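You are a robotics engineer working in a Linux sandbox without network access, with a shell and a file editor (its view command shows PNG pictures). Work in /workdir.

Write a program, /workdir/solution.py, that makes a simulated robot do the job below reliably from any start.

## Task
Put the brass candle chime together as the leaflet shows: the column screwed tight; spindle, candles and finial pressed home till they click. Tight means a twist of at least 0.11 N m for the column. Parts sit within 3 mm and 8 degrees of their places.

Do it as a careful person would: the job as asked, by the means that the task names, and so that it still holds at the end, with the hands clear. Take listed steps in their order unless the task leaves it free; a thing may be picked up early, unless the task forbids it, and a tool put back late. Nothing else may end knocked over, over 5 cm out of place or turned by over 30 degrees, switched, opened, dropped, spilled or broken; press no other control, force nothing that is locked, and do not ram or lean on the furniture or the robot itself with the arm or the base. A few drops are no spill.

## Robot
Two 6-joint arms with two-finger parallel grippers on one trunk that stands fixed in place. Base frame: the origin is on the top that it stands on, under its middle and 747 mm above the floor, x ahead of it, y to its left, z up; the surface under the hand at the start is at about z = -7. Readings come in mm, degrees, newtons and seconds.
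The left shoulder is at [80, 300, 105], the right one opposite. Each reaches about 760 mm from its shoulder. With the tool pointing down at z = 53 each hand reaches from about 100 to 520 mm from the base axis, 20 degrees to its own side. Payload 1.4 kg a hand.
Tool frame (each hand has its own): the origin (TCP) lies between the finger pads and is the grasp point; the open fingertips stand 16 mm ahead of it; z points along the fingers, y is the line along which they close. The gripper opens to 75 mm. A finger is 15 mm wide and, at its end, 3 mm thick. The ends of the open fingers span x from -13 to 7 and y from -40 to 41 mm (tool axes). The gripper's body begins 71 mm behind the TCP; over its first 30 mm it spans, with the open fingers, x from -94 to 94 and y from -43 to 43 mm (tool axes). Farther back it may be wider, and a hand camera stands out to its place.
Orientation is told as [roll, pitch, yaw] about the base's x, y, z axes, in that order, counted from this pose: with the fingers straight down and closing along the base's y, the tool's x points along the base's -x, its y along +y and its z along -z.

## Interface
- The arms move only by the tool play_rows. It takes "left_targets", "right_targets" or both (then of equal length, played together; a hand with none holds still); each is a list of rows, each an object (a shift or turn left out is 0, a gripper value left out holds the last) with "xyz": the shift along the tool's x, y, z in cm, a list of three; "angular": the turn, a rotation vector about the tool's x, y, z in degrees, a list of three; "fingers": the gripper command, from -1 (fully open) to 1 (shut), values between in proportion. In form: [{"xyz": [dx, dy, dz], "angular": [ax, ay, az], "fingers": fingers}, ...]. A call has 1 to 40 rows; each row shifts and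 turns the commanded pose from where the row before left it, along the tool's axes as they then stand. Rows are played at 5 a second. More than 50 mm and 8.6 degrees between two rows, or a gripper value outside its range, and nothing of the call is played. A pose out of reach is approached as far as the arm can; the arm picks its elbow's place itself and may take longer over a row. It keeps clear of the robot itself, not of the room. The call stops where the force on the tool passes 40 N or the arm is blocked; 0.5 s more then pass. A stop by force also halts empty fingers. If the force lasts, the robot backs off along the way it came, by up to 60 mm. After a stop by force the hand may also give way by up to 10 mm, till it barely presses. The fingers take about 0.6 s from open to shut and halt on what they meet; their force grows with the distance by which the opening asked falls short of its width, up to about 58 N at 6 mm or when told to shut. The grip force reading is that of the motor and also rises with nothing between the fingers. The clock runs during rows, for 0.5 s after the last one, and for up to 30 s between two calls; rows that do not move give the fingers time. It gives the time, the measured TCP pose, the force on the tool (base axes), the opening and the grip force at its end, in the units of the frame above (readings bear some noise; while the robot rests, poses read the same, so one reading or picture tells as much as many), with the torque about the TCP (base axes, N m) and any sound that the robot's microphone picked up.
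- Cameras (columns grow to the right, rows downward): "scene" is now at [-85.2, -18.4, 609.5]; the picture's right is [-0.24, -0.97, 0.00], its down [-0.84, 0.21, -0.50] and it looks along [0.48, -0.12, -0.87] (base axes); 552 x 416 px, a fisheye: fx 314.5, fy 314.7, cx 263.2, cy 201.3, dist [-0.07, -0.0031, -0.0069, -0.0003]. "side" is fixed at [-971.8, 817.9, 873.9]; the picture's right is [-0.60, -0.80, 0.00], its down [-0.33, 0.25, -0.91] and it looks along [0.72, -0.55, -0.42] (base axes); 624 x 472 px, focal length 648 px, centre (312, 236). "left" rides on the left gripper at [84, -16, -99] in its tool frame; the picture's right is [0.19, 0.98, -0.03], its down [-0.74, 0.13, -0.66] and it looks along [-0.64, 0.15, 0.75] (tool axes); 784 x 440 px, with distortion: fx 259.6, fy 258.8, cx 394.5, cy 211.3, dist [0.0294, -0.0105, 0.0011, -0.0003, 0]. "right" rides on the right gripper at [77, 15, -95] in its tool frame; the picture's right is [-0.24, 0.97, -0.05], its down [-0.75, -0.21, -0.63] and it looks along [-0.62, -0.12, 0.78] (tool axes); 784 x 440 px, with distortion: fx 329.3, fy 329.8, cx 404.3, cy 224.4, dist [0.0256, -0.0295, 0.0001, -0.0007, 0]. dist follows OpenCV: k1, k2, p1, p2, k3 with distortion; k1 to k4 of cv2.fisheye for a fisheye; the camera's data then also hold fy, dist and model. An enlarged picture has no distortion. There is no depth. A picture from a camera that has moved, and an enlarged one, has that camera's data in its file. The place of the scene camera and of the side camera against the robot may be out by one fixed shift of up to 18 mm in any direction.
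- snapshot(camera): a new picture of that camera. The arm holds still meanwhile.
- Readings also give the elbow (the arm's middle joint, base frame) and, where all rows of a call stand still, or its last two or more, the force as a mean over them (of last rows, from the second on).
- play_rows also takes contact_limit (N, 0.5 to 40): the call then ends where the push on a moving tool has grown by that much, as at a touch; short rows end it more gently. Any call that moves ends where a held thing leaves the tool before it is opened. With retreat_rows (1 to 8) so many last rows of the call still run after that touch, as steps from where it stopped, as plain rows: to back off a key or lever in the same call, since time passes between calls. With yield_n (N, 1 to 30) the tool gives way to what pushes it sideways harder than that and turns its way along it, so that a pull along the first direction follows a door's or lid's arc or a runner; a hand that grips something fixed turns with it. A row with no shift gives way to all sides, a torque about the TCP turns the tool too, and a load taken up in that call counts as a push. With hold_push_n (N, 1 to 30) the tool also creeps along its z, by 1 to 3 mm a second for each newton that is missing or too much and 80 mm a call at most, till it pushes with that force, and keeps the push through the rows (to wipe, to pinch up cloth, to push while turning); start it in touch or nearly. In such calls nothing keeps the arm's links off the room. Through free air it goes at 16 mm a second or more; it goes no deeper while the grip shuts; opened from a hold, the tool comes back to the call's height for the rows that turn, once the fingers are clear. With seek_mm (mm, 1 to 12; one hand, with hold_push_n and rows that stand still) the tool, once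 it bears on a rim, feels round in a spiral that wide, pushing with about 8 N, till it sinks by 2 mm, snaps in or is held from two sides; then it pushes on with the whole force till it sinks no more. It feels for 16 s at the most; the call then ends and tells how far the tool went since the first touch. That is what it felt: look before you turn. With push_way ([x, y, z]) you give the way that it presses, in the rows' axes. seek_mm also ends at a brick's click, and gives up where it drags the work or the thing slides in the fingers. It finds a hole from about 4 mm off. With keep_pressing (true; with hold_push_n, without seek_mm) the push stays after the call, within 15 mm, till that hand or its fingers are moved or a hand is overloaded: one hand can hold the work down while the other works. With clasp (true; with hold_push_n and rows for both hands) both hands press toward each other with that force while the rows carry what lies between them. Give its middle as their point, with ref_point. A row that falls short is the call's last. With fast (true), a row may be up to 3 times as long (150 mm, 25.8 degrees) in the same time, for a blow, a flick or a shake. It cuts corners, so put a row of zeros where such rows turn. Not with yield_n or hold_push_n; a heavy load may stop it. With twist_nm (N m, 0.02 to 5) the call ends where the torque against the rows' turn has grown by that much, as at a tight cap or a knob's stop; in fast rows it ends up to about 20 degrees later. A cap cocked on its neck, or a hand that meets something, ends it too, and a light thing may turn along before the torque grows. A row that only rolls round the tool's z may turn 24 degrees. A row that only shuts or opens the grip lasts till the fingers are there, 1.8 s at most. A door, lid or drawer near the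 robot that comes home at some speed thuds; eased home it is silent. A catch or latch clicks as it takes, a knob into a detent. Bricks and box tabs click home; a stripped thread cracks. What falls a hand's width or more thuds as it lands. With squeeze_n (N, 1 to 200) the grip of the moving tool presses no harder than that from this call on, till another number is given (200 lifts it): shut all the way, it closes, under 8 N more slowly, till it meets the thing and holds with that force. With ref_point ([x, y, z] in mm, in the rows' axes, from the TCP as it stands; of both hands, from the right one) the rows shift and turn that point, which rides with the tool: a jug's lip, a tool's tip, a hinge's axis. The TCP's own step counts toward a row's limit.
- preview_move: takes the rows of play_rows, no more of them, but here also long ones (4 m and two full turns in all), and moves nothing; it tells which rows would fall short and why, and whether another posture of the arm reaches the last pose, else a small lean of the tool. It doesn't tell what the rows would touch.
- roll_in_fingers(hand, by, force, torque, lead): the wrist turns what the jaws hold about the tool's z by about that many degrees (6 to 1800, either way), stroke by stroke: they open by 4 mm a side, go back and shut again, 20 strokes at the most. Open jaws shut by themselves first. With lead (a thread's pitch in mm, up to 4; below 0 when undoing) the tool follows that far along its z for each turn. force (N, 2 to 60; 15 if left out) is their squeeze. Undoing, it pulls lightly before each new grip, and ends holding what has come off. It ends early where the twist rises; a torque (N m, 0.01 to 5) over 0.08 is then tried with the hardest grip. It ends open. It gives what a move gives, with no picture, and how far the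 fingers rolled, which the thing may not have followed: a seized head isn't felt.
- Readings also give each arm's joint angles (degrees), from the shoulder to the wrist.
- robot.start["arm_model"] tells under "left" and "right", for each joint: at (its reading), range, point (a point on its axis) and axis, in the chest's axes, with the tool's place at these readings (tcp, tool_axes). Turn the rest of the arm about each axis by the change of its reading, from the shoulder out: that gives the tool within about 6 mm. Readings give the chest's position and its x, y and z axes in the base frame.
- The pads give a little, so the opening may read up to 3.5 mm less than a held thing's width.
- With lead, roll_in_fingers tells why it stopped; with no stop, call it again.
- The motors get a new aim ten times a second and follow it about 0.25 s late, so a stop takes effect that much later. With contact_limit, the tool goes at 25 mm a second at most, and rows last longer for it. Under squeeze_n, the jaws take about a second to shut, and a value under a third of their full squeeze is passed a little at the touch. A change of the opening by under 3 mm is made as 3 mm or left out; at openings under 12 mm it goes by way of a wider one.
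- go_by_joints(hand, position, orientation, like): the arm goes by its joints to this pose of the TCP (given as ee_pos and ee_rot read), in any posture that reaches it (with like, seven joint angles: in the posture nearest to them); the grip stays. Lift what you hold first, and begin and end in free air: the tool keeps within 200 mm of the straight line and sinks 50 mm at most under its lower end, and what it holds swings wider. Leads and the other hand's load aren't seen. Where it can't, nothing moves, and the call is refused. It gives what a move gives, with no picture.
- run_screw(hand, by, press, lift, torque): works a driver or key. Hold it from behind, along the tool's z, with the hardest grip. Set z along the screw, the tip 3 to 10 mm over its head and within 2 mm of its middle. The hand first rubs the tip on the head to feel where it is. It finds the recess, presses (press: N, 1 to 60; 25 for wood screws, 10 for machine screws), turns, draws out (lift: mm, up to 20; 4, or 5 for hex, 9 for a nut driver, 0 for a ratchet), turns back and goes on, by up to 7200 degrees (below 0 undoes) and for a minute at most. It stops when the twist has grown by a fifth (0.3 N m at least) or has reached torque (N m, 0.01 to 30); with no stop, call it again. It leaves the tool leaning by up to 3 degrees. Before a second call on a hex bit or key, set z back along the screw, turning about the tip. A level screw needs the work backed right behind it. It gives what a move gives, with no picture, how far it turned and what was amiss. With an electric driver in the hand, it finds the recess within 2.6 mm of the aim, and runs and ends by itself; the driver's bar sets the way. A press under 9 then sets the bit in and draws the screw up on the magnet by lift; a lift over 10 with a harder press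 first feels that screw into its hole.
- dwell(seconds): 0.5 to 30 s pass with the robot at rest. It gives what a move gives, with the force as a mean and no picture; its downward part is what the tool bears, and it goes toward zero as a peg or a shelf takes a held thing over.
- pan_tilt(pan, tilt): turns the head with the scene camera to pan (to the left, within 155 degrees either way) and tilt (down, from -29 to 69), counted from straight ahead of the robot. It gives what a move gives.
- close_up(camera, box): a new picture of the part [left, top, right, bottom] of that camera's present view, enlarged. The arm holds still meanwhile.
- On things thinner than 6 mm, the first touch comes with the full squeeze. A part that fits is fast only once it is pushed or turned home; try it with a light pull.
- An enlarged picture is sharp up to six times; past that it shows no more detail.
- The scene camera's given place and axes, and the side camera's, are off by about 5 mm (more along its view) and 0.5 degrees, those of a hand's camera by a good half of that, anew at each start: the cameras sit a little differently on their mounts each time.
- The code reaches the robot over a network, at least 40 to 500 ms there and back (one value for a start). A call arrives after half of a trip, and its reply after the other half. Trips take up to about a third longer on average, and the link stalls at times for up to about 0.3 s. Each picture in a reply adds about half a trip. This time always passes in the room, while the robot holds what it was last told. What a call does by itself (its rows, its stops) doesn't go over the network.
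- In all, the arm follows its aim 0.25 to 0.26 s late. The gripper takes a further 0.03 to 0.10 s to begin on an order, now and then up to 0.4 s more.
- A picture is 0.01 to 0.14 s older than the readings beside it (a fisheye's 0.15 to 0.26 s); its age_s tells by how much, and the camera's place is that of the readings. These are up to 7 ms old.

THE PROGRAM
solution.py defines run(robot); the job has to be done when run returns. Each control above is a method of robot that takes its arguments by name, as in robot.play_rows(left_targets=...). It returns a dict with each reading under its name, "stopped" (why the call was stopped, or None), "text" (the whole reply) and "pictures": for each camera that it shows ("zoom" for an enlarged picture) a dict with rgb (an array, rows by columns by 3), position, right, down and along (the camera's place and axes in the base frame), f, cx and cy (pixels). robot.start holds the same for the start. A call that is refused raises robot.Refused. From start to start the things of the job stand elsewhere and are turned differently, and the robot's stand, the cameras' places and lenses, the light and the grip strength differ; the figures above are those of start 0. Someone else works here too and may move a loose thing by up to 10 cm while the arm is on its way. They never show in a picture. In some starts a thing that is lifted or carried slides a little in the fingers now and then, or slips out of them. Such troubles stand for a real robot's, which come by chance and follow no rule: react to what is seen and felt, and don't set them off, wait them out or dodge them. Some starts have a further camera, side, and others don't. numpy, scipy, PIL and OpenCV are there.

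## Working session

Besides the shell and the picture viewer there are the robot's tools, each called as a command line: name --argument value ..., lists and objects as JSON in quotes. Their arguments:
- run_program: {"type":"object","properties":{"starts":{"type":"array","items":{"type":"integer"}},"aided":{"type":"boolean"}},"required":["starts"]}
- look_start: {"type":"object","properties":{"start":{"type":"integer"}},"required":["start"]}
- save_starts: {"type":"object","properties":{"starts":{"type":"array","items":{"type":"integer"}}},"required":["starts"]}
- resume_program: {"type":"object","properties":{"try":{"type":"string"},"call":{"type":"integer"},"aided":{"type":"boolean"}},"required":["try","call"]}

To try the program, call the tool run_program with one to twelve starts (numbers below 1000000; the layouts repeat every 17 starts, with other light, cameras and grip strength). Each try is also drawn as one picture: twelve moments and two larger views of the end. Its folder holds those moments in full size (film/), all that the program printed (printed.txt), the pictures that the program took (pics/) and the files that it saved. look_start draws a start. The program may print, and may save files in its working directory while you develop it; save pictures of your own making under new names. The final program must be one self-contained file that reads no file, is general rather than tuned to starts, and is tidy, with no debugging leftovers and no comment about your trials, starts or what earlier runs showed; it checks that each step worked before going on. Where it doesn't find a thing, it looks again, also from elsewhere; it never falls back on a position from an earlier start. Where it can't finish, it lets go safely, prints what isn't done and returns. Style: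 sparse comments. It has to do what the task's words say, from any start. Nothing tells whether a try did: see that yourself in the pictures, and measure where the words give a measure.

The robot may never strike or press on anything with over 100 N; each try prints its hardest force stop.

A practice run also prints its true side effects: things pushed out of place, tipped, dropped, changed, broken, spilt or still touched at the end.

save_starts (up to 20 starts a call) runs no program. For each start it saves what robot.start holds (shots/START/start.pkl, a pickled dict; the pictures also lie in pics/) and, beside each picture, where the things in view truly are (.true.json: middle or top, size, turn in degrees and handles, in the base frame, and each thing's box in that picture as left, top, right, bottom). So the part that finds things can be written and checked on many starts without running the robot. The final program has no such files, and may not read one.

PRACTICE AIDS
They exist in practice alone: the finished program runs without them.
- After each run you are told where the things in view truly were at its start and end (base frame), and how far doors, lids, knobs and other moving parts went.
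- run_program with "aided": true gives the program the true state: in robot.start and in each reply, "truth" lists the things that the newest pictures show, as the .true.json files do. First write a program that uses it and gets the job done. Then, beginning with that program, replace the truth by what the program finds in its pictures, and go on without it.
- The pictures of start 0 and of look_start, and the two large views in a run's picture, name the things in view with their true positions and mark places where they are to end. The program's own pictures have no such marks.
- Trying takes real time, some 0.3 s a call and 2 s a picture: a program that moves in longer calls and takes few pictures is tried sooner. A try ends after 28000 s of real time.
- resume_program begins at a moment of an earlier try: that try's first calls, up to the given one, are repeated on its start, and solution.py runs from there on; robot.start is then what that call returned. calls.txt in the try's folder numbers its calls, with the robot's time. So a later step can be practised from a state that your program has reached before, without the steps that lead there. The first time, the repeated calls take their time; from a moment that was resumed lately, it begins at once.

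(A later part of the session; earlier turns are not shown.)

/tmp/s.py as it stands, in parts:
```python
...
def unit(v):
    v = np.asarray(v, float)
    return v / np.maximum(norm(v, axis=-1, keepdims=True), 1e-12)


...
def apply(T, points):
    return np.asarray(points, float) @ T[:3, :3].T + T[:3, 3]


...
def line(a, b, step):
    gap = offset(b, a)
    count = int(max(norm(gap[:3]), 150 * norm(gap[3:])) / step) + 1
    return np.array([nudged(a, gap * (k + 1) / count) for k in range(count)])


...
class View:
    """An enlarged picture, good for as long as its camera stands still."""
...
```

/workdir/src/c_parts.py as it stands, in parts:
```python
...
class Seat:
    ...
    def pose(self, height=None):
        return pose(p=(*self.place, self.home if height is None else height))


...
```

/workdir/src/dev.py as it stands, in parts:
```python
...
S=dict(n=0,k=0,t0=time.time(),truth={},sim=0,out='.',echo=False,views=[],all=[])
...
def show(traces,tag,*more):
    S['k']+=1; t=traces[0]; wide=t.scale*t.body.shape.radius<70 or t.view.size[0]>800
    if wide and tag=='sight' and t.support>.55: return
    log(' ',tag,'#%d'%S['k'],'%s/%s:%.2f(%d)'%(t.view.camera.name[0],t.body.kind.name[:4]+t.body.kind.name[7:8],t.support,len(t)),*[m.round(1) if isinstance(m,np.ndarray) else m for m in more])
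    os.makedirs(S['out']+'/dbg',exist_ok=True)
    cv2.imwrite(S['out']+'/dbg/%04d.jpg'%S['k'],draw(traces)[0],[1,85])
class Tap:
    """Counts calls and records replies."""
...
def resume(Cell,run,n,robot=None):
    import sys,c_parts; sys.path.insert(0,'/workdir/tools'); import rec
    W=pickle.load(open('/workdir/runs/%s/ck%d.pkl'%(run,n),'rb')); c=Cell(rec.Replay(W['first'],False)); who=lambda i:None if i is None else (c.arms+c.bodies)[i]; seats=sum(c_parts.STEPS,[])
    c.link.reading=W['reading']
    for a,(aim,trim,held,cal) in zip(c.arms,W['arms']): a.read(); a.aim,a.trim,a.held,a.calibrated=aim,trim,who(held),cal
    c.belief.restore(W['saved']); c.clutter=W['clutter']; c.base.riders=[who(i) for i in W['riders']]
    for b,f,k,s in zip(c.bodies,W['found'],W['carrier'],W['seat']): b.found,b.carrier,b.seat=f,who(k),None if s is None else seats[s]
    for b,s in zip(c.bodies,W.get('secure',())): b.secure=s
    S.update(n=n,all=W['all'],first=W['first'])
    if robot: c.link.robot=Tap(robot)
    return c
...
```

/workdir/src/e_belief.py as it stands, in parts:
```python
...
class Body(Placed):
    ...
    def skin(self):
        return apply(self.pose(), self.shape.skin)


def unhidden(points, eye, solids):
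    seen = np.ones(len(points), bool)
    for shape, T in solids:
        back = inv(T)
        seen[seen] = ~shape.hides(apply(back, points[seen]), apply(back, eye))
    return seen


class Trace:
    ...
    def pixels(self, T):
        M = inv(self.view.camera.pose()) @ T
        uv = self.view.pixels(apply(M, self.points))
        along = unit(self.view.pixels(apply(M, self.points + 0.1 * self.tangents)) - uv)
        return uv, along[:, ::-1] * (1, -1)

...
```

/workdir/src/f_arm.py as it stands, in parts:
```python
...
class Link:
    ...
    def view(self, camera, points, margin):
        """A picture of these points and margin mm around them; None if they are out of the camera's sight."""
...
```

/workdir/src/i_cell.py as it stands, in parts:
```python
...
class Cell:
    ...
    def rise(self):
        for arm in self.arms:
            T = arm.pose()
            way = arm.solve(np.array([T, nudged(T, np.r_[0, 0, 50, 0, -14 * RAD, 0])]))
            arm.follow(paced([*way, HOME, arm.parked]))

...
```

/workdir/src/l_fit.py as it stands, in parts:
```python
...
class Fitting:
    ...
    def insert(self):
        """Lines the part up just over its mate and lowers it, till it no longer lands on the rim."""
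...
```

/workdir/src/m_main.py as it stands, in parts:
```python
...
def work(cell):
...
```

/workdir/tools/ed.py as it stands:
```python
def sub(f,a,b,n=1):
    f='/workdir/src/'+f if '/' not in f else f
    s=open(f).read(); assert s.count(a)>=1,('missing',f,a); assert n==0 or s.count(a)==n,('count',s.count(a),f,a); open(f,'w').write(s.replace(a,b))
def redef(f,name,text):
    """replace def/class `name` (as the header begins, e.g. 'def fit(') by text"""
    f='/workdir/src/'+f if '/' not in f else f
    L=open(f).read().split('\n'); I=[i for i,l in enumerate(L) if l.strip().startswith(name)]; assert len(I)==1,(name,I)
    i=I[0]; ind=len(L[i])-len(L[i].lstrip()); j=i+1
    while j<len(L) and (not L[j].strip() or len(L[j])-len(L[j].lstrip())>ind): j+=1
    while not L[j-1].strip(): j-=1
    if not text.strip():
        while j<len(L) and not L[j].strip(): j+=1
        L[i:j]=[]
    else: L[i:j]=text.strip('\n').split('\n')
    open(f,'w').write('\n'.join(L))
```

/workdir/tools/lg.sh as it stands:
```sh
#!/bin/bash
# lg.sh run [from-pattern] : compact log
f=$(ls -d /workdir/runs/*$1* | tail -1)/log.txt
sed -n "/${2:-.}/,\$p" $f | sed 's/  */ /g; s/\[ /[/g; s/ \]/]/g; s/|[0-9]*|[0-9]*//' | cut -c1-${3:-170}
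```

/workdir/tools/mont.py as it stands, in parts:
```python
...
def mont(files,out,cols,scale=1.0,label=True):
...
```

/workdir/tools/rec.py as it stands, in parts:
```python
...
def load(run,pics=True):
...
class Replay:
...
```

```bash
cd /workdir && tools/lg.sh 031_start33 PLAN 200 | grep -v "sight\|settle\| seen" | head -120
```

```text
66 PLAN column 4.53 left -46 15 [0 0] off [0.1 -0.1 1.6] tilt 89/89
78 grasp miss [0.69 -1.5 0.37]
81 grasp miss [-0.02 -0.3 -0.73]
82 closed 14.00 15 [-0.6 1.3 -0.3]
85 in hand [-0.94 -1.4 0.92 0.23 -0.34 1.33] 14.00
96 measured [-2.42 1.58 48.31] [0.36 0.16 0.45] true r3 h52 y63 t1
103 measured [0.42 0.97 31.87] [0.34 0.11 0.46] true r2 h36 y63 t0
110 measured [-0.98 0.86 32.74] [0.34 0.11 0.4] true r2 h35 y63 t0
114 measured [-0.64 -0.51 32.21] [0.15 0.1 0.18] true r1 h35 y65 t1
115 lowered [0.06 -1.48 23.19] [0.5 -1. -0.7] true r1 h26 y65 t1
121 measured [0.07 0.78 31.37] [0.13 0.06 0.15] true r1 h34 y65 t1
128 measured [0.8 0.59 32.67] [0.12 0.06 0.15] true r1 h35 y66 t0
133 measured [-0.67 -0.83 33.27] [0.12 0.06 0.14] true r1 h36 y66 t0
134 lowered [-1.29 -1. 19.09] [-1.4 0.7 -1.9] true r0 h22 y66 t0
136 pushed 2 [0.1 -0.54 12.92] [-0.6 0.8 -0.4] true r0 h16 y66 t0
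137 seated [0.11 -0.79 13.64] true r0 h16 y66 t0
139 opened [-0.1 0. 0.] [0.3 -0.3 0.1]
143 measured [-0.1 -0.07 14.24] [0.06 0.05 0.1] true r0 h16 y66 t0
153 grasp miss [-1.59 -0.04 0.79]
156 grasp miss [-0. -0.59 -0.56]
158 >> play_rows stopped in row 7 (right hand): the torque grew by the amount asked; the commanded pose is now the measured one [stopped in row 7 (right hand): the torque grew by the amount asked; the
159 tightened [0.11 -0.17 0.05] true r0 h16 y26 t0
160 stroke 0 [0.07 -0.15 0.] 14.39 true r0 h16 y26 t0
164 stroke 1 [-0.3 0.51 0.03] 14.39 true r0 h15 y-164 t0
168 stroke 2 [-0.05 -0.14 0.04] 14.39 true r0 h15 y4 t0
173 >> play_rows stopped in row 27 (right hand): the torque grew by the amount asked; the commanded pose is now the measured one [stopped in row 27 (right hand): the torque grew by the amount asked; t
174 tightened [0.04 0.04 -0.01] true r0 h14 y171 t0
175 stroke 3 [0.01 0.02 -0.02] 13.26 true r0 h14 y171 t0
179 stroke 4 [-0.07 -0.08 0.06] 13.26 true r0 h14 y-20 t0
183 stroke 5 [-0.25 0.18 0.08] 13.26 true r0 h13 y149 t0
188 stroke 6 [-0.29 0.12 0.07] 11.69 true r0 h13 y-41 t0
192 stroke 7 [-0.24 0.44 0.05] 11.69 true r0 h12 y127 t0
196 >> play_rows stopped in row 9 (right hand): the torque grew by the amount asked; the commanded pose is now the measured one [stopped in row 9 (right hand): the torque grew by the amount asked; the
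197 tightened [0.07 -0.03 0.1] true r0 h12 y75 t0
198 stroke 8 [0.04 -0.03 -0.05] 11.69 true r0 h12 y75 t0
203 >> play_rows stopped in row 3 (right hand): the torque grew by the amount asked; the commanded pose is now the measured one [stopped in row 3 (right hand): the torque grew by the amount asked; the
204 tightened [-0.03 0.07 0.13] true r0 h12 y72 t0
205 stroke 9 [-0.01 0. -0.13] 10.48 true r0 h12 y72 t0
209 >> play_rows stopped in row 3 (right hand): the torque grew by the amount asked; the commanded pose is now the measured one [stopped in row 3 (right hand): the torque grew by the amount asked; the
210 tightened [0.1 -0.09 0.17] true r0 h12 y69 t0
211 stroke 10 [0.08 -0.08 -0.08] 10.48 true r0 h12 y69 t0
215 >> play_rows stopped in row 3 (right hand): the torque grew by the amount asked; the commanded pose is now the measured one [stopped in row 3 (right hand): the torque grew by the amount asked; the
216 tightened [0.11 -0.11 0.14] true r0 h12 y68 t0
217 stroke 11 [0.11 -0.05 0.04] 10.48 true r0 h12 y68 t0
222 >> play_rows stopped in row 4 (right hand): the torque grew by the amount asked; the commanded pose is now the measured one [stopped in row 4 (right hand): the torque grew by the amount asked; the
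223 tightened [0.1 -0.13 0.18] true r0 h12 y69 t0
224 stroke 12 [0.11 -0.22 -0.06] 10.33 true r0 h12 y69 t0
228 >> play_rows stopped in row 3 (right hand): the torque grew by the amount asked; the commanded pose is now the measured one [stopped in row 3 (right hand): the torque grew by the amount asked; the
229 tightened [0.19 -0.2 0.17] true r0 h12 y70 t0
230 stroke 13 [0.13 -0.19 -0.16] 10.33 true r0 h12 y70 t0
234 >> play_rows stopped in row 3 (right hand): the torque grew by the amount asked; the commanded pose is now the measured one [stopped in row 3 (right hand): the torque grew by the amount asked; the
235 tightened [0.14 -0.16 0.15] true r0 h12 y68 t0
236 stroke 14 [0.1 -0.15 -0.07] 10.33 true r0 h12 y68 t0
241 screwed False 10.32 true r0 h12 y68 t0
241 SETBACK the column is not tight yet
251 grasp miss [-0.18 0.78 0.3]
253 stroke 0 [0.11 -0.1 0.54] 10.43 true r0 h12 y34 t0
257 >> play_rows stopped in row 3 (right hand): the torque grew by the amount asked; the commanded pose is now the measured one [stopped in row 3 (right hand): the torque grew by the amount asked; the
258 tightened [0.23 -0.45 0.09] true r0 h12 y38 t0
259 stroke 1 [0.24 -0.4 -0.11] 10.43 true r0 h12 y38 t0
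263 >> play_rows stopped in row 3 (right hand): the torque grew by the amount asked; the commanded pose is now the measured one [stopped in row 3 (right hand): the torque grew by the amount asked; the
264 tightened [0.17 -0.15 0.2] true r0 h12 y36 t0
265 stroke 2 [0.15 -0.21 -0.13] 10.43 true r0 h12 y35 t0
271 screwed False 10.43 true r0 h12 y35 t0
271 SETBACK the column is not tight yet
277 candidate base 0.69 [345.71 -71.76 42.89]
278 identify #205 s/base:0.84(248) 0.72 0.79 0.95 off [1.2 -0.2 1.8] tilt 0/0
288 grasp miss [-1.31 -0.85 0.77]
290 grasp miss [0.33 -0.42 0.45]
292 stroke 0 [0.04 -0.17 0.42] 10.88 true r1 h12 y-6 t0
296 >> play_rows stopped in row 3 (right hand): the torque grew by the amount asked; the commanded pose is now the measured one [stopped in row 3 (right hand): the torque grew by the amount asked; the
297 tightened [0.36 -0.24 0.19] true r0 h12 y-5 t0
298 stroke 1 [0.31 -0.41 -0.03] 10.88 true r0 h12 y-5 t0
302 >> play_rows stopped in row 3 (right hand): the torque grew by the amount asked; the commanded pose is now the measured one [stopped in row 3 (right hand): the torque grew by the amount asked; the
303 tightened [0.24 -0.47 0.03] true r0 h12 y-4 t0
304 stroke 2 [0.3 -0.45 -0.04] 10.88 true r0 h12 y-4 t0
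309 stroke 3 [-0.02 0.03 0.34] 10.31 true r0 h12 y-86 t0
313 >> play_rows stopped in row 4 (right hand): the held thing left the tool; the commanded pose is now the measured one [stopped in row 4 (right hand): the held thing left the tool; the commanded pos
314 tightened [-0.08 -0.01 0.03] true r0 h12 y-86 t0
315 stroke 4 [0.03 -0.01 -0.01] 10.31 true r0 h12 y-86 t0
320 screwed False 10.31 true r0 h12 y-85 t0
320 SETBACK the column is not tight yet
327 SETBACK something has been moved
333 candidate base 0.70 [353.68 -78.62 47.94]
334 identify #239 s/base:0.78(240) 0.61 0.86 0.92 off [1.3 0.3 1.8] tilt 0/0
344 grasp miss [-1.1 -1.27 0.63]
346 grasp miss [-0.39 -1.28 0.37]
348 stroke 0 [0.14 -0.17 0.48] 10.82 true r0 h12 y-118 t0
352 >> play_rows stopped in row 3 (right hand): the torque grew by the amount asked; the commanded pose is now the measured one [stopped in row 3 (right hand): the torque grew by the amount asked; the
353 tightened [0.21 -0.25 0.2] true r0 h12 y-116 t0
354 stroke 1 [0.2 -0.17 0.06] 10.82 true r0 h12 y-116 t0
358 >> play_rows stopped in row 3 (right hand): the torque grew by the amount asked; the commanded pose is now the measured one [stopped in row 3 (right hand): the torque grew by the amount asked; the
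359 tightened [0.21 -0.36 0.08] true r0 h12 y-117 t0
360 stroke 2 [0.18 -0.28 -0.04] 10.82 true r0 h12 y-117 t0
366 screwed False 10.82 true r0 h12 y-117 t0
366 SETBACK the column is not tight yet
372 candidate base 0.65 [348.85 -76.38 46.32]
373 identify #263 s/base:0.79(249) 0.75 0.78 0.96 off [0.8 -0.4 1.8] tilt 0/0
384 grasp miss [0.27 -0.11 1.6]
386 grasp miss [0.6 -0.21 0.96]
388 >> play_rows stopped in row 21 (right hand): the held thing left the tool; the commanded pose is now the measured one [stopped in row 21 (right hand): the held thing left the tool; the commanded p
389 tightened [0. -0.01 0.03] true r0 h12 y-128 t0
390 stroke 0 [-0.02 0.04 -0.01] 10.54 true r0 h12 y-128 t0
394 >> play_rows stopped in row 3 (right hand): the torque grew by the amount asked; the commanded pose is now the measured one [stopped in row 3 (right hand): the torque grew by the amount asked; the
395 tightened [0.21 -0.34 0.16] true r0 h12 y-129 t0
396 stroke 1 [0.16 -0.25 0.05] 10.54 true r0 h12 y-129 t0
400 >> play_rows stopped in row 3 (right hand): the torque grew by the amount asked; the commanded pose is now the measured one [stopped in row 3 (right hand): the torque grew by the amount asked; the
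401 tightened [0.1 -0.08 0.18] true r0 h12 y-127 t0
402 stroke 2 [0. -0.21 -0.07] 10.54 true r0 h12 y-127 t0
408 screwed False 10.54 true r0 h12 y-127 t0
408 SETBACK the column is not tight yet
414 candidate base 0.65 [347.69 -76.51 44.17]
415 identify #287 s/base:0.81(243) 0.72 0.78 0.93 off [1.5 -0. 1.8] tilt 0/0
426 grasp miss [0.9 -0.34 -0.02]
428 stroke 0 [-0.01 0.02 0.53] 10.34 true r0 h12 y-162 t0
432 >> play_rows stopped in row 3 (right hand): the torque grew by the amount asked; the commanded pose is now the measured one [stopped in row 3 (right hand): the torque grew by the amount asked; the
433 tightened [-0.04 0.1 0.13] true r0 h12 y-160 t0
434 stroke 1 [0.14 -0.29 -0.01] 10.34 true r0 h12 y-160 t0
438 >> play_rows stopped in row 3 (right hand): the torque grew by the amount asked; the commanded pose is now the measured one [stopped in row 3 (right hand): the torque grew by the amount asked; the
439 tightened [0.26 -0.22 0.2] true r0 h12 y-158 t0
```

View /workdir/start0/pics/000_scene.png

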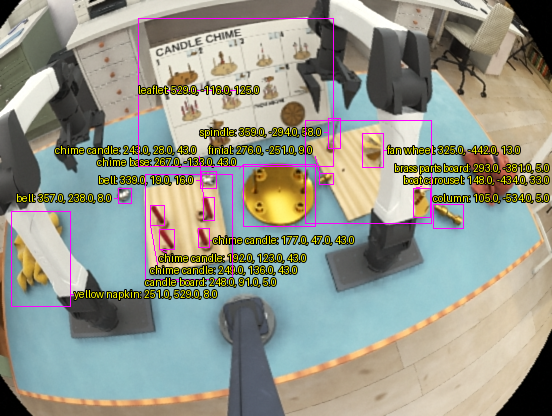

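```bash
cd /workdir && ls runs/031_start33 runs/031_start33/film | head -40; cat tools/rec.py; cat shots/0/pics/000_scene.true.json | head -c 3500; df -h /workdir | tail -1
```

```text
runs/031_start33:
calls.txt
ck66.pkl
dbg
film
film.png
log.txt
pics
printed.txt
replies.pkl
solution.py

runs/031_start33/film:
00_0s.png
01_23s.png
02_71s.png
03_110s.png
04_157s.png
05_200s.png
06_281s.png
07_358s.png
08_508s.png
09_626s.png
10_817s.png
11_912s.png
"""load a recorded run"""
import pickle,glob,cv2,json,os,sys
def load(run,pics=True):
    f=open(run+'/replies.pkl','rb');L=[]
    while True:
        try: L.append(pickle.load(f))
        except Exception: break
    if not pics: return L
    files=sorted(glob.glob(run+'/pics/*.png'),key=lambda s:(int(os.path.basename(s).split('_')[0]),s))
    for n,name,k,r in L:
        for c,p in r.get('pictures',{}).items():
            m=[x for x in files if x.endswith('_'+c+'.png')]
            if m: p['file']=m[0]; files.remove(m[0])
    return L
def full(r):
    r=dict(r)
    if 'pictures' in r: r['pictures']={c:dict(p,rgb=cv2.imread(p['file'])[...,::-1] if 'file' in p else __import__('numpy').zeros(p['rgb'],'uint8')) for c,p in r['pictures'].items()}
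    return r
class End(BaseException): pass
class Replay:
    class Refused(Exception): pass
    def __init__(s,run,pics=True): s.L=load(run,pics); s.start=full(s.L[0][3]); s.i=0
    def __getattr__(s,name):
        if name.startswith('_'): raise AttributeError(name)
        def f(**k):
            s.i+=1
            if 'dev' in sys.modules: sys.modules['dev'].S['n']=s.i
            if s.i>=len(s.L) or s.L[s.i][1]!=name: raise End(f'diverged at {s.i}: {name}')
            r=s.L[s.i][3]
            if 'refused' in r: raise s.Refused(r['refused'])
            return full(r)
        return f
{"time_s": 0.0, "things": [{"name": "chime base", "centre": [267.0, -133.0, 43.0], "size": [164.0, 164.0, 100.0], "yaw": 76.0, "tilt": 0, "foot_top_z": [-7.0, 93.0], "box": [243, 164, 315, 226]}, {"name": "boat carousel", "centre": [148.0, -434.0, 33.0], "size": [72.0, 72.0, 80.0], "yaw": -176.0, "tilt": 0, "foot_top_z": [-7.0, 73.0], "box": [413, 188, 430, 217]}, {"name": "fan wheel", "centre": [325.0, -442.0, 13.0], "size": [130.0, 130.0, 24.0], "yaw": -73.0, "tilt": 0, "foot_top_z": [1.0, 25.0], "box": [362, 133, 383, 167]}, {"name": "bell", "centre": [357.0, 238.0, 8.0], "size": [38.0, 36.0, 30.0], "yaw": 14.0, "tilt": 0, "foot_top_z": [-7.0, 23.0], "box": [118, 188, 131, 203]}, {"name": "bell", "centre": [339.0, 19.0, 16.0], "size": [38.0, 36.0, 30.0], "yaw": -107.0, "tilt": 0, "foot_top_z": [1.0, 31.0], "box": [200, 171, 216, 188]}, {"name": "column", "centre": [105.0, -534.0, 5.0], "size": [25.0, 25.0, 85.0], "yaw": -136.0, "tilt": 89, "foot_top_z": [-8.0, 18.0], "box": [433, 204, 463, 228]}, {"name": "spindle", "centre": [359.0, -294.0, 58.0], "size": [14.0, 14.0, 114.0], "yaw": -84.0, "tilt": 0, "foot_top_z": [1.0, 115.0], "box": [328, 118, 340, 148]}, {"name": "finial", "centre":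 [276.0, -251.0, 9.0], "size": [19.0, 19.0, 36.0], "yaw": 92.0, "tilt": 59, "foot_top_z": [-9.0, 26.0], "box": [319, 173, 333, 184]}, {"name": "chime candle", "centre": [192.0, 123.0, 43.0], "size": [12.0, 12.0, 85.0], "yaw": 101.0, "tilt": 0, "foot_top_z": [1.0, 86.0], "box": [159, 229, 174, 249]}, {"name": "chime candle", "centre": [249.0, 136.0, 43.0], "size": [12.0, 12.0, 85.0], "yaw": -118.0, "tilt": 0, "foot_top_z": [1.0, 86.0], "box": [150, 205, 164, 225]}, {"name": "chime candle", "centre": [177.0, 47.0, 43.0], "size": [12.0, 12.0, 85.0], "yaw": 120.0, "tilt": 0, "foot_top_z": [1.0, 86.0], "box": [198, 228, 209, 247]}, {"name": "chime candle", "centre": [243.0, 28.0, 43.0], "size": [12.0, 12.0, 85.0], "yaw": -95.0, "tilt": 0, "foot_top_z": [1.0, 86.0], "box": [203, 197, 214, 220]}, {"name": "brass parts board", "centre": [293.0, -381.0, 5.0], "size": [260.0, 240.0, 24.0], "yaw": -84.0, "tilt": 0, "foot_top_z": [-7.0, 17.0], "box": [305, 120, 431, 223]}, {"name": "leaflet", "centre": [529.0, -116.0, 125.0], "size": [420.0, 193.0, 265.0], "yaw": -84.0, "tilt": 0, "foot_top_z": [-7.0, 258.0], "box": [138, 18, 333, 166]}, {"name": "candle board", "centre": [248.0, 91.0, 5.0], "size": [180.0, 220.0, 24.0], "yaw": -91.0, "tilt": 0, "foot_top_z": [-7.0, 17.0], "box": [145, 174, 232, 279]}, {"name": "yellow napkin", "centre": [251.0, 529.0, 8.0], "corners": [[178.0, 474.0, -4.0], [355.0, 478.0, -4.0], [299.0, 621.0, 4.0], [134.0, 572.0, -3.0]], "top_z": 52.0, "own_corners": [[134.0, 572.0, -3.0], [172.0, 485.0, -7.0], [310.0, 434.0, -4.0], [282.0, 587.0, -3.0]], "lies_open": 0.33, "box": [11, 211, 70, 306]}]}/dev/vda        252G  2.8G   79G   4% /
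```

```bash
cd /workdir && tools/lg.sh 031_start33 . 110 | grep "sight" | head -60 | awk '{print $1,$3,$4}' | tr '\n' ';'; echo; cat exp/fs2.py | head -80; python3 - <<'E'
import sys; sys.path.insert(0,'tools')
import rec
L=rec.load('runs/031_start33',False)
for n,name,k,r in L:
    if 192<=n<=258 and r.get('truth'):
        T={t['name']:t for t in r['truth']}
        if 'column' in T and 'chime base' in T and name=='play_rows': print(n,T['column']['yaw'],T['chime base']['yaw'],r['right_moment'][2],r['right_grip_width'],r['right_finger_force'],end=' | ')
E
```

```text
22 #17 l/jaws:0.95(124);23 #18 l/base:0.76(260);26 #19 l/base:0.75(257);29 #20 l/base:0.70(247);31 #21 l/base:0.80(259);33 #22 l/base:0.78(260);35 #23 l/base:0.80(260);37 #24 s/base:0.82(260);37 #25 l/jaws:0.95(124);37 #26 l/base:0.78(260);37 #27 l/base:0.75(258);37 #28 l/base:0.68(248);37 #29 l/base:0.78(258);37 #30 l/base:0.80(260);37 #31 l/base:0.80(260);39 #32 r/jaws:0.90(124);40 #33 r/base:0.83(260);43 #34 r/base:0.81(232);45 #35 r/base:0.74(260);47 #36 r/base:0.83(229);49 #37 r/base:0.81(260);51 #38 r/base:0.73(260);53 #39 s/base:0.81(260);53 #40 r/jaws:0.90(124);53 #41 r/base:0.83(260);53 #42 r/base:0.80(232);53 #43 r/base:0.74(260);53 #44 r/base:0.82(228);53 #45 r/base:0.84(260);53 #46 r/base:0.72(260);60 #63 l/candb:0.85(234);64 #72 l/base:0.70(260);64 #73 l/leaf:0.86(28);64 #74 l/parto:0.74(56);64 #75 l/candb:0.83(238);64 #81 l/fini:0.53(181);65 #82 l/fini:0.74(179);70 #85 l/colu:0.76(260);71 #86 l/parto:0.67(194);71 #88 l/colu:0.79(260);71 #89 l/fini:0.53(176);72 #90 l/fini:0.72(175);74 #91 l/colu:0.75(251);78 #92 l/colu:0.69(239);81 #93 l/colu:0.73(239);84 #94 l/colu:0.64(133);84 #95 l/colu:0.54(152);84 #96 l/colu:0.62(158);85 #97 l/colu:0.65(135);87 #98 l/base:0.71(202);87 #99 l/candb:0.80(56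);88 #101 l/colu:0.65(157);88 #102 l/colu:0.54(155);88 #103 l/colu:0.55(148);89 #104 l/colu:0.56(159);92 #105 l/base:0.71(179);93 #106 r/base:0.69(154);94 #107 l/base:0.86(194);94 #108 l/colu:0.57(157);95 #109 s/base:0.79(216);
from fitshape import *
def m(i,x,y,s=0.6,w=470,h=266): return (i,(x%w)/s,(y%h)/s)
ims=[]
a,T,CC=fit(carousel,dict(z1=42,r=6.5,b=3),at([226.9,-384.63,78.09],[.02,0,1],80),[35,37,39],Rs=(20,15,15,15,10,7,5,3,2),sig=3);ims+=a
pickle.dump((T,CC),open('exp/car.pkl','wb'))
import meas
old=meas.cam; meas.cam=lambda i:inv(T)@CC[[35,37,39].index(i)] if i in(35,37,39) else inv(T)@old(i)
print('masts');tri(m(37,745,356),m(35,186,345));tri(m(37,745,356),m(39,1189,517));tri(m(37,745,356),m(35,325,410));tri(m(37,745,356),m(35,173,507));tri(m(37,745,356),m(39,1268,411));
print('ball');tri(m(37,588,328),m(31,482,102));tri(m(39,1230,296),m(31,482,102))
meas.cam=old
best=None
G=[grads(i) for i in (29,31,33)]
p=dict(x0=7,w0=2,x1=56,w1=19,x2=65,w2=8,a=30,z=10,r=7.5,b=2.8)
for s in(1,-1):
  p['a']=30*s;sh=fan(p)
  for yaw in range(0,45,2):
    T=at([334.57,-384.69,20.21],[.02,0,1],24,yaw);sc=sum(len(find(g,*cont(sh,T,i,cam(i)),5)[0]) for g,i in zip(G,(29,31,33)))
    if best is None or sc>best[0]:best=(sc,dict(p),T)
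ims+=fit(fan,best[1],best[2],[29,31,33],Rs=(15,15,15,12,10,7,5,3,2),sig=3)[0]
P=tri(m(66,296,695),m(68,582,759),m(70,1184,689))
ims+=fit(bell,dict(R=18,r1=17.5,r2=15,r3=10.5,r=6,z=17,b=2.4),at(P,[0,0,1],30),[66,68,70],Rs=(40,30,20,15,10,7,5,3,2),cs=6)[0]
n=lambda i,x,y:m(i,x,y,1,784,443)
P=tri(n(72,602,335),n(74,1257,389),n(76,236,881))
ims+=fit(candle,dict(H=14,zh=16,z1=72,z2=80,r=2),at(P,[0,0,1],85),[72,74,76],Rs=(40,30,20,15,10,7,5,3,2),cs=6)[0]
mont(ims,'v/a.png',3,0.7)
192 127.0 -160.0 0.05 24.2 55.4 | 193 127.0 -160.0 0.04 40.2 0.1 | 194 127.0 -160.0 -0.01 40.2 0.0 | 195 127.0 -160.0 0.0 24.2 56.0 | 196 76.0 -160.0 -0.06 24.2 55.4 | 197 75.0 -160.0 0.1 24.2 56.1 | 198 75.0 -160.0 -0.05 24.2 56.3 | 199 75.0 -160.0 0.01 41.0 0.0 | 200 75.0 -160.0 -0.02 41.0 0.1 | 202 75.0 -160.0 -0.08 24.2 56.0 | 203 73.0 -160.0 -0.15 24.2 55.8 | 204 72.0 -160.0 0.13 24.2 56.5 | 205 72.0 -160.0 -0.13 24.2 55.9 | 206 72.0 -160.0 -0.05 41.0 0.0 | 207 72.0 -160.0 -0.06 41.0 0.0 | 208 72.0 -160.0 0.02 24.2 56.4 | 209 70.0 -160.0 -0.07 24.2 56.2 | 210 69.0 -160.0 0.17 24.2 55.9 | 211 69.0 -160.0 -0.08 24.2 56.0 | 212 69.0 -160.0 -0.02 41.0 0.1 | 213 69.0 -160.0 0.01 41.0 0.0 | 214 69.0 -160.0 0.03 24.2 55.8 | 215 69.0 -160.0 -0.14 24.2 55.7 | 216 68.0 -160.0 0.14 24.2 56.6 | 217 68.0 -160.0 0.04 24.2 55.6 | 218 68.0 -160.0 0.02 41.0 0.0 | 219 68.0 -160.0 -0.05 41.0 0.1 | 221 68.0 -160.0 0.05 24.2 56.1 | 222 70.0 -160.0 -0.07 24.2 56.4 | 223 69.0 -160.0 0.18 24.2 55.6 | 224 69.0 -160.0 -0.06 24.2 56.3 | 225 69.0 -160.0 0.0 41.0 0.0 | 226 69.0 -160.0 -0.04 41.0 0.1 | 227 69.0 -160.0 -0.01 24.2 55.5 | 228 72.0 -160.0 -0.16 24.2 55.9 | 229 70.0 -160.0 0.17 24.2 56.3 | 230 70.0 -160.0 -0.16 24.2 55.5 | 231 70.0 -160.0 -0.04 41.0 0.1 | 232 70.0 -160.0 0.03 41.0 0.1 | 233 70.0 -160.0 -0.01 24.2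 55.7 | 234 70.0 -160.0 -0.14 24.2 56.1 | 235 68.0 -160.0 0.15 24.2 56.0 | 236 68.0 -160.0 -0.07 24.2 55.6 | 237 68.0 -160.0 0.0 41.0 0.0 | 238 68.0 -160.0 0.0 41.0 0.0 | 240 68.0 -160.0 0.03 41.0 0.0 | 241 68.0 -160.0 0.02 41.0 0.1 | 242 68.0 -160.0 0.03 41.0 0.0 | 243 68.0 -160.0 -0.04 41.0 0.1 | 246 68.0 -160.0 0.03 41.0 0.0 | 248 68.0 -160.0 -0.02 41.0 0.1 | 249 68.0 -160.0 -0.03 41.0 0.0 | 250 68.0 -160.0 0.02 41.0 0.0 | 252 68.0 -160.0 -0.05 24.2 55.7 | 253 34.0 169.0 0.54 24.2 55.9 | 254 34.0 169.0 0.0 40.2 0.0 | 255 34.0 169.0 -0.01 40.2 0.0 | 256 34.0 168.0 -0.01 24.2 56.1 | 257 39.0 169.0 -0.12 24.2 56.0 | 258 38.0 168.0 0.09 24.2 56.5 | 
```

```bash
cd /workdir && python3 tools/mont.py v/a.png 2 1 runs/031_start33/dbg/{0020,0035,0105,0106}.jpg && cat tools/mont.py | head -20; cat exp/fitshape.py | head -70
```

```text
import sys,cv2,numpy as np
def mont(files,out,cols,scale=1.0,label=True):
    ims=[]
    for f in files:
        im=cv2.imread(f) if isinstance(f,str) else f
        if scale!=1: im=cv2.resize(im,None,fx=scale,fy=scale,interpolation=cv2.INTER_AREA if scale<1 else cv2.INTER_CUBIC)
        if label and isinstance(f,str):
            t='/'.join(f.split('/')[-3:]).replace('pics/','').replace('.png','')
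            cv2.putText(im,t,(3,12),0,0.4,(0,0,0),3);cv2.putText(im,t,(3,12),0,0.4,(255,255,255),1)
        ims.append(im)
    h=max(i.shape[0] for i in ims);w=max(i.shape[1] for i in ims)
    rows=(len(ims)+cols-1)//cols
    M=np.zeros((rows*h,cols*w,3),np.uint8)
    for k,i in enumerate(ims): M[k//cols*h:k//cols*h+i.shape[0],k%cols*w:k%cols*w+i.shape[1]]=i
    cv2.imwrite(out,M)
if __name__=='__main__':
    mont(sys.argv[4:],sys.argv[1],int(sys.argv[2]),float(sys.argv[3]))
from meas import *
from scipy.spatial import cKDTree
from scipy.optimize import least_squares
def column(p): return Shape([(0,0,[(0,0),(p['R'],0),(p['R'],p['z1']),(p['r1'],p['z1']),(p['r2'],p['z2']),(p['r3'],p['z3']),(p['r4'],p['z4']),(p['r5'],p['z5']),(p['R2'],p['z5']),(p['R2'],p['z6']),(p['r6'],p['z6']),(p['r6'],85),(p['b'],85),(p['b'],80)])],step=1)
def finial(p): return Shape([(0,0,[(p['b'],3),(p['b'],0),(p['R'],0),(p['R'],p['z1']),(p['r1'],p['z1']),(p['r2'],p['z2']),(p['r3'],p['z3']),(p['r4'],p['z4']),(p['r5'],p['z5']),(p['r6'],36),(0,36)])],step=0.6)
def spindle(p): return Shape([(0,0,[(0,0),(p['H'],0),(p['H'],p['zh']),(2,p['zh']),(2,p['z1']),(p['R'],p['z1']),(p['R'],p['z2']),(p['r'],p['z2']),(p['r'],p['z3']),(p['t'],114),(0,114)])],step=1)
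def base(p):
    l=[(0,0,[(0,0),(82,0),(82,p['z1']),(p['r1'],p['z2']),(0,p['z2'])]),(0,0,[(4,p['z2']),(p['sr'],p['z2']),(p['sr'],p['sz']),(p['st'],p['sz2']),(0,p['sz2'])])]
    for s in(1,-1): l.append((s*p['P'],0,[(9,p['z2']),(p['pr0'],p['z2']),(p['pr'],p['pz']),(p['pr'],p['pz2']),(p['pin'],p['pz2']),(p['pin'],p['pz3']),(p['pt'],p['pz4']),(0,p['pz4'])]))
    for a in(45,135,225,315): l.append((*(p['C']*heading(a))[:2],[(p['pan']-1,p['z2']),(p['pan'],p['cz']),(p['cr'],p['cz']),(p['cr'],p['cz2']),(p['ci'],p['cz2']),(p['ci'],10)]))
    return Shape(l,step=1)
def carousel(p): return Shape([(0,0,[(0,p['z1']-1),(36,p['z1']-1),(36,p['z1']),(p['r'],p['z1']),(p['r'],80),(p['b'],80),(p['b'],70)])],step=1)
def fan(p):
    pl=[]
    o=[(p['x0'],p['w0']),(p['x1'],p['w1']),(p['x2'],p['w2'])];o=[(x,-w,0) for x,w in o]+[(x,w,0) for x,w in o[::-1]]
    for k in range(8): pl.append(np.array(o)@(rot(UP*k*45*RAD)@rot(X*p['a']*RAD)).T+p['z']*UP)
    return Shape([(0,0,[(0,0),(p['r'],0),(p['r'],24),(p['b'],24),(p['b'],20)])],pl,step=1)
def bell(p): return Shape([(0,0,[(0,0),(p['R'],0),(p['r1'],4),(p['r2'],10),(p['r3'],15),(p['r'],p['z']),(p['r'],30),(p['b'],30),(p['b'],25)])],step=0.7)
def candle(p): return Shape([(0,0,[(0,0),(p['H'],0),(p['H'],p['zh']),(6,p['zh']),(6,p['z1']),(p['r'],p['z2']),(0.6,p['z2']),(0.6,85),(0,85)])],step=1)
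def grads(i):
    im=cv2.GaussianBlur(img(i).astype(np.float32),(0,0),0.8);return cv2.Sobel(im,-1,1,0)/8,cv2.Sobel(im,-1,0,1)/8
def cont(sh,T,i,C):
    P,t,n,rim=sh.outline(apply(inv(T),C[:3,3]));u=proj(i,apply(T,P),C);d=unit(proj(i,apply(T,P+0.1*t),C)-u);return u,d[:,::-1]*(1,-1)
def find(G,u,n,R):
    s=np.arange(-R-1,R+1.01,0.5);m=(u[:,None]+s[None,:,None]*n[:,None]).astype(np.float32)
    gx,gy=[cv2.remap(g,m,None,cv2.INTER_CUBIC) for g in G];nx,ny=n.T[:,:,None,None]
    a=norm(gx*nx+gy*ny,axis=2);b=norm(gx*ny-gy*nx,axis=2)
    pk=(a[:,1:-1]>=a[:,2:])&(a[:,1:-1]>a[:,:-2])&(a[:,1:-1]>2.5*b[:,1:-1])&(a[:,1:-1]>3)
    sc=pk*np.sqrt(a[:,1:-1])*np.exp(-(s[1:-1]/R)**2);k=sc.argmax(1)+1;r=np.arange(len(u));ok=sc.max(1)>0
    d=s[k]+0.25*(a[r,k+1]-a[r,k-1])/(2*a[r,k]-a[r,k+1]-a[r,k-1]+1e-9)
    return (u+d[:,None]*n)[ok],n[ok]
def fit(fn,p,T,pics,Rs=(10,7,5,4,3,2.5,2,2),cs=1,Cs=None,sig=1.0):
    keys=list(p);Cs=Cs or [cam(i) for i in pics];G=[grads(i) for i in pics];x=np.zeros(6+6*len(pics)+len(keys));m=6+6*len(pics);cache={}
    def st(x):
        k=x[m:].tobytes()
        if k not in cache: cache[k]=fn({k:p[k]+d for k,d in zip(keys,x[m:])})
        return cache[k],nudged(T,x[:6]*[1,1,1,.02,.02,.02]),[nudged(C,x[6+6*j:12+6*j]*cs*np.array([.7,.7,.7,.003,.003,.003])) for j,C in enumerate(Cs)]
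    for it,R in enumerate(Rs):
        sh,TT,CC=st(x);E=[find(g,*cont(sh,TT,i,C),R) for g,i,C in zip(G,pics,CC)]
        def res(x):
            sh,TT,CC=st(x);out=[]
            for (e,en),i,C in zip(E,pics,CC):
                u,n=cont(sh,TT,i,C);f=lambda n:np.column_stack([n[:,0]**2-n[:,1]**2,2*n[:,0]*n[:,1]])*8
                k=cKDTree(np.hstack([u,f(n)])).query(np.hstack([e,f(en)]))[1];out.append(((e-u[k])*n[k]).sum(1)*np.sign((en*n[k]).sum(1)))
            return np.concatenate(out)
        r=res(x);J=np.column_stack([np.clip((res(x+1e-4*d)-r)/1e-4,-40,40) for d in np.eye(len(x))]);w=1/(1+(r/(R/4))**2)/4
        pr=np.r_[np.full(6,1e-2),np.ones(m-6),np.full(len(keys),(1e4 if it<2 else 1)/sig**2)]
        x=x-np.linalg.solve(J.T@(J*w[:,None])+np.diag(pr),J.T@(w*r)+pr*x)
    sh,TT,CC=st(x);print(fn.__name__,{k:round(float(p[k]+d),2) for k,d in zip(keys,x[m:])},TT[:3,3],TT[:3,2],np.median(abs(r)) if Rs else '')
    ims=[]
    for i,C in zip(pics,CC):
        im=img(i);u,n=cont(sh,TT,i,C)
        for a in u: cv2.circle(im,tuple((a*16).astype(int)),10,(255,0,255),-1,16,4)
        ims.append(im)
    return ims,TT,CC
def at(top,axis,h,yaw=0): a=unit(axis);return pose(frame(a,heading(yaw)),np.array(top)-h*a)
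if __name__=='__main__':
    ims=[]
    ims+=fit(column,dict(R=12.5,z1=14,r1=11,r2=6,z2=24,r3=8,z3=35,r4=5.5,z4=45,r5=10,z5=53,R2=12.5,z6=68,r6=8,b=2.4),at([338.66,-135.65,.82],[-1,-.02,.02],85),[11,13,15])[0]
    ims+=fit(finial,dict(b=2.3,R=7.5,z1=12,r1=5,r2=9,z2=17,r3=9.5,z3=22,r4=6,z4=26,r5=2.5,z5=29,r6=.7),at([355.99,-240.17,7.5],[12.3,-33.4,3.5],36),[17,19,21],Rs=(14,10,7,6,5,4,3,3))[0]
    ims+=fit(spindle,dict(H=10,zh=16,z1=18,R=7,z2=32,r=2,z3=110,t=1),at([384,-243.75,107.7],[.015,0,1],114),[23,25,27])[0]
    ims+=fit(base,dict(z1=5,r1=79,z2=8,sr=3,sz=24,st=2,sz2=26,P=54,pr0=7,pr=4,pz=18,pz2=85,pin=2,pz3=97,pt=1,pz4=100,C=62,pan=15,cz=10,cr=9.5,cz2=26,ci=6.4),at([310.5,-25.4,88],UP,100,81.4),[2,3,5,8,9])[0][::3]
    mont(ims,'v/a.png',3,0.7)
```

View /workdir/v/a.png

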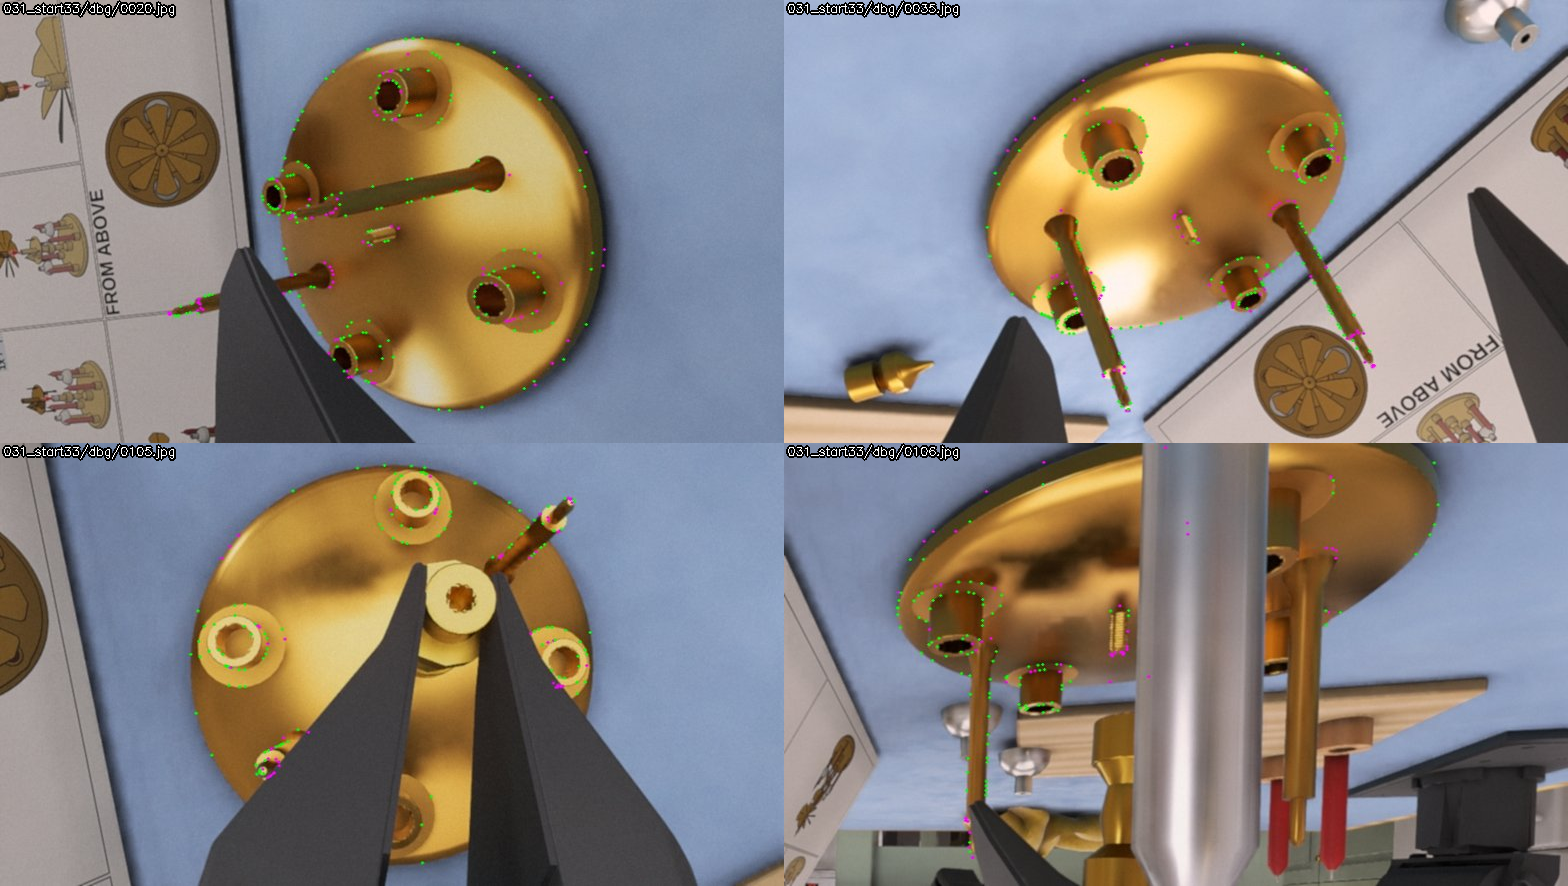

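```bash
cd /workdir && python3 - <<'E'
import sys; sys.path.insert(0,'tools')
from ed import *
sub('dev.py',"""    os.makedirs(S['out']+'/dbg',exist_ok=True)
""","""    os.makedirs(S['out']+'/dbg',exist_ok=True)
    if S.get('dump') and t.support>.5 and t.view.camera.carrier: S['dump'](t)
""")
E
cat > exp/dump.py <<'E'
"""dump.py run... : replay runs and keep every good close sighting in /workdir/v/sights"""
import sys,os,pickle; sys.path[:0]=['/workdir/src','/workdir/tools']
import rec,dev,m_main
from m_main import *
os.makedirs('/workdir/v/sights',exist_ok=True); os.makedirs('/tmp/rp',exist_ok=True)
run=sys.argv[1]; dev.S['out']='/tmp/rp'
cell=Cell(rec.Replay('/workdir/runs/'+run))
def dump(t):
    C=inv(t.view.camera.pose()); b=t.body
    solids=[(s,C@T) for s,T in cell.solids([b])]
    eye=apply(inv(C@b.pose()),np.zeros(3))
    # mask of pixels whose ray to the body's depth is hidden by something else
    h,w=t.view.rgb.shape[:2]; P=apply(C@b.pose(),b.shape.skin)
    hid=~unhidden(P,np.zeros(3),solids)
    pickle.dump(dict(kind=b.kind.name,M=C@b.pose(),f=t.view.f,centre=t.view.centre,png=cv2.imencode('.png',t.view.rgb)[1],hidden=b.shape.skin[hid],shown=b.shape.skin[~hid],held=b.carrier is t.view.camera.carrier,n=dev.S['n']),open('/workdir/v/sights/%s_%s_%03d.pkl'%(b.kind.name.replace(' ',''),run,dev.S['n']),'wb'))
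dev.S['dump']=dump
try: cell.rise(); work(cell)
except rec.End as e: print(e)
E
(timeout 550 python3 exp/dump.py 031_start33 > /tmp/a1.txt 2>&1 &  timeout 550 python3 exp/dump.py 031_start30 > /tmp/a2.txt 2>&1; wait); tail -n2 /tmp/a1.txt /tmp/a2.txt; ls v/sights | cut -d_ -f1 | sort | uniq -c
```

```text
==> /tmp/a1.txt <==
Setback: the column is not tight yet
Not fitted: column, spindle, bell, bell, candle, candle, candle, candle, carousel, fan wheel, finial

==> /tmp/a2.txt <==
Setback: the fingers did not get round the column
Not fitted: column, spindle, bell, bell, candle, candle, candle, candle, carousel, fan wheel, finial
     83 base
      2 bell
      2 candle
     15 candleboard
      3 carousel
     87 column
      4 finial
      8 jaws
      2 leaflet
      6 partsboard
```

```bash
cd /workdir && cat > exp/sights.py <<'E'
import sys,glob,pickle; sys.path[:0]=['/workdir/src','/workdir/tools']
from e_belief import *
from mont import mont
np.set_printoptions(precision=2,suppress=True,linewidth=200)
class Cam:
    carrier=None
    def pose(s): return np.eye(4)
def load(kind,pat='*'):
    out=[]
    for f in sorted(glob.glob('/workdir/v/sights/%s_%s.pkl'%(kind,pat))):
        d=pickle.load(open(f,'rb')); d['file']=f; d['view']=View(Cam(),cv2.imdecode(d['png'],1),d['f'],d['centre'])
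        e=inv(d['M'])[:3,3]; d['elev']=math.degrees(math.atan2(e[2]-15,norm(e[:2]))); d['dist']=norm(e); d['scale']=d['f']/d['dist']; out.append(d)
    return out
def rectify(d,at,w,h,px=8,M=None):
    """picture of the vertical plane through `at` that faces the camera"""
    M=d['M'] if M is None else M
    e=inv(M)[:3,3]-at; side=unit(np.cross(UP,e))
    u,v=np.meshgrid(np.arange(-w/2,w/2,1/px),np.arange(h/2,-h/2,-1/px))
    uv=d['view'].pixels(apply(M,at+u[...,None]*side+v[...,None]*UP)).astype(np.float32)
    return np.ascontiguousarray(cv2.remap(d['view'].rgb,uv,None,cv2.INTER_CUBIC)[...,::-1])
E
python3 - <<'E'
import sys; sys.path.insert(0,'/workdir/exp')
from sights import *
D=load('base'); D.sort(key=lambda d:d['elev'])
print([(d['file'][-15:-4],int(d['elev']),int(d['dist']),round(d['scale'],1)) for d in D[:16]])
ims=[]
for d in [D[0],D[4],D[8]]:
    im=rectify(d,np.array([0,0,25.]),180,70,8)
    for z in (0,10,20,30): cv2.line(im,(680,int((60-z)*8)),(692,int((60-z)*8)),(255,0,255),1)
    ims.append(im)
mont(ims,'/workdir/v/a.png',1,0.75)
E
```

```text
[('start30_171', 16, 329, np.float64(2.8)), ('start30_142', 16, 329, np.float64(2.5)), ('start30_148', 16, 329, np.float64(2.5)), ('start30_155', 16, 329, np.float64(2.5)), ('start30_162', 16, 329, np.float64(2.5)), ('start30_135', 16, 329, np.float64(2.5)), ('start30_126', 16, 329, np.float64(2.5)), ('start30_121', 16, 329, np.float64(2.5)), ('start30_114', 16, 329, np.float64(2.2)), ('start30_111', 16, 329, np.float64(2.2)), ('start33_143', 22, 282, np.float64(2.5)), ('start33_128', 22, 282, np.float64(2.2)), ('start33_133', 22, 282, np.float64(2.2)), ('start33_114', 22, 282, np.float64(2.2)), ('start33_121', 22, 282, np.float64(2.3)), ('start33_110', 22, 282, np.float64(2.2))]
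```

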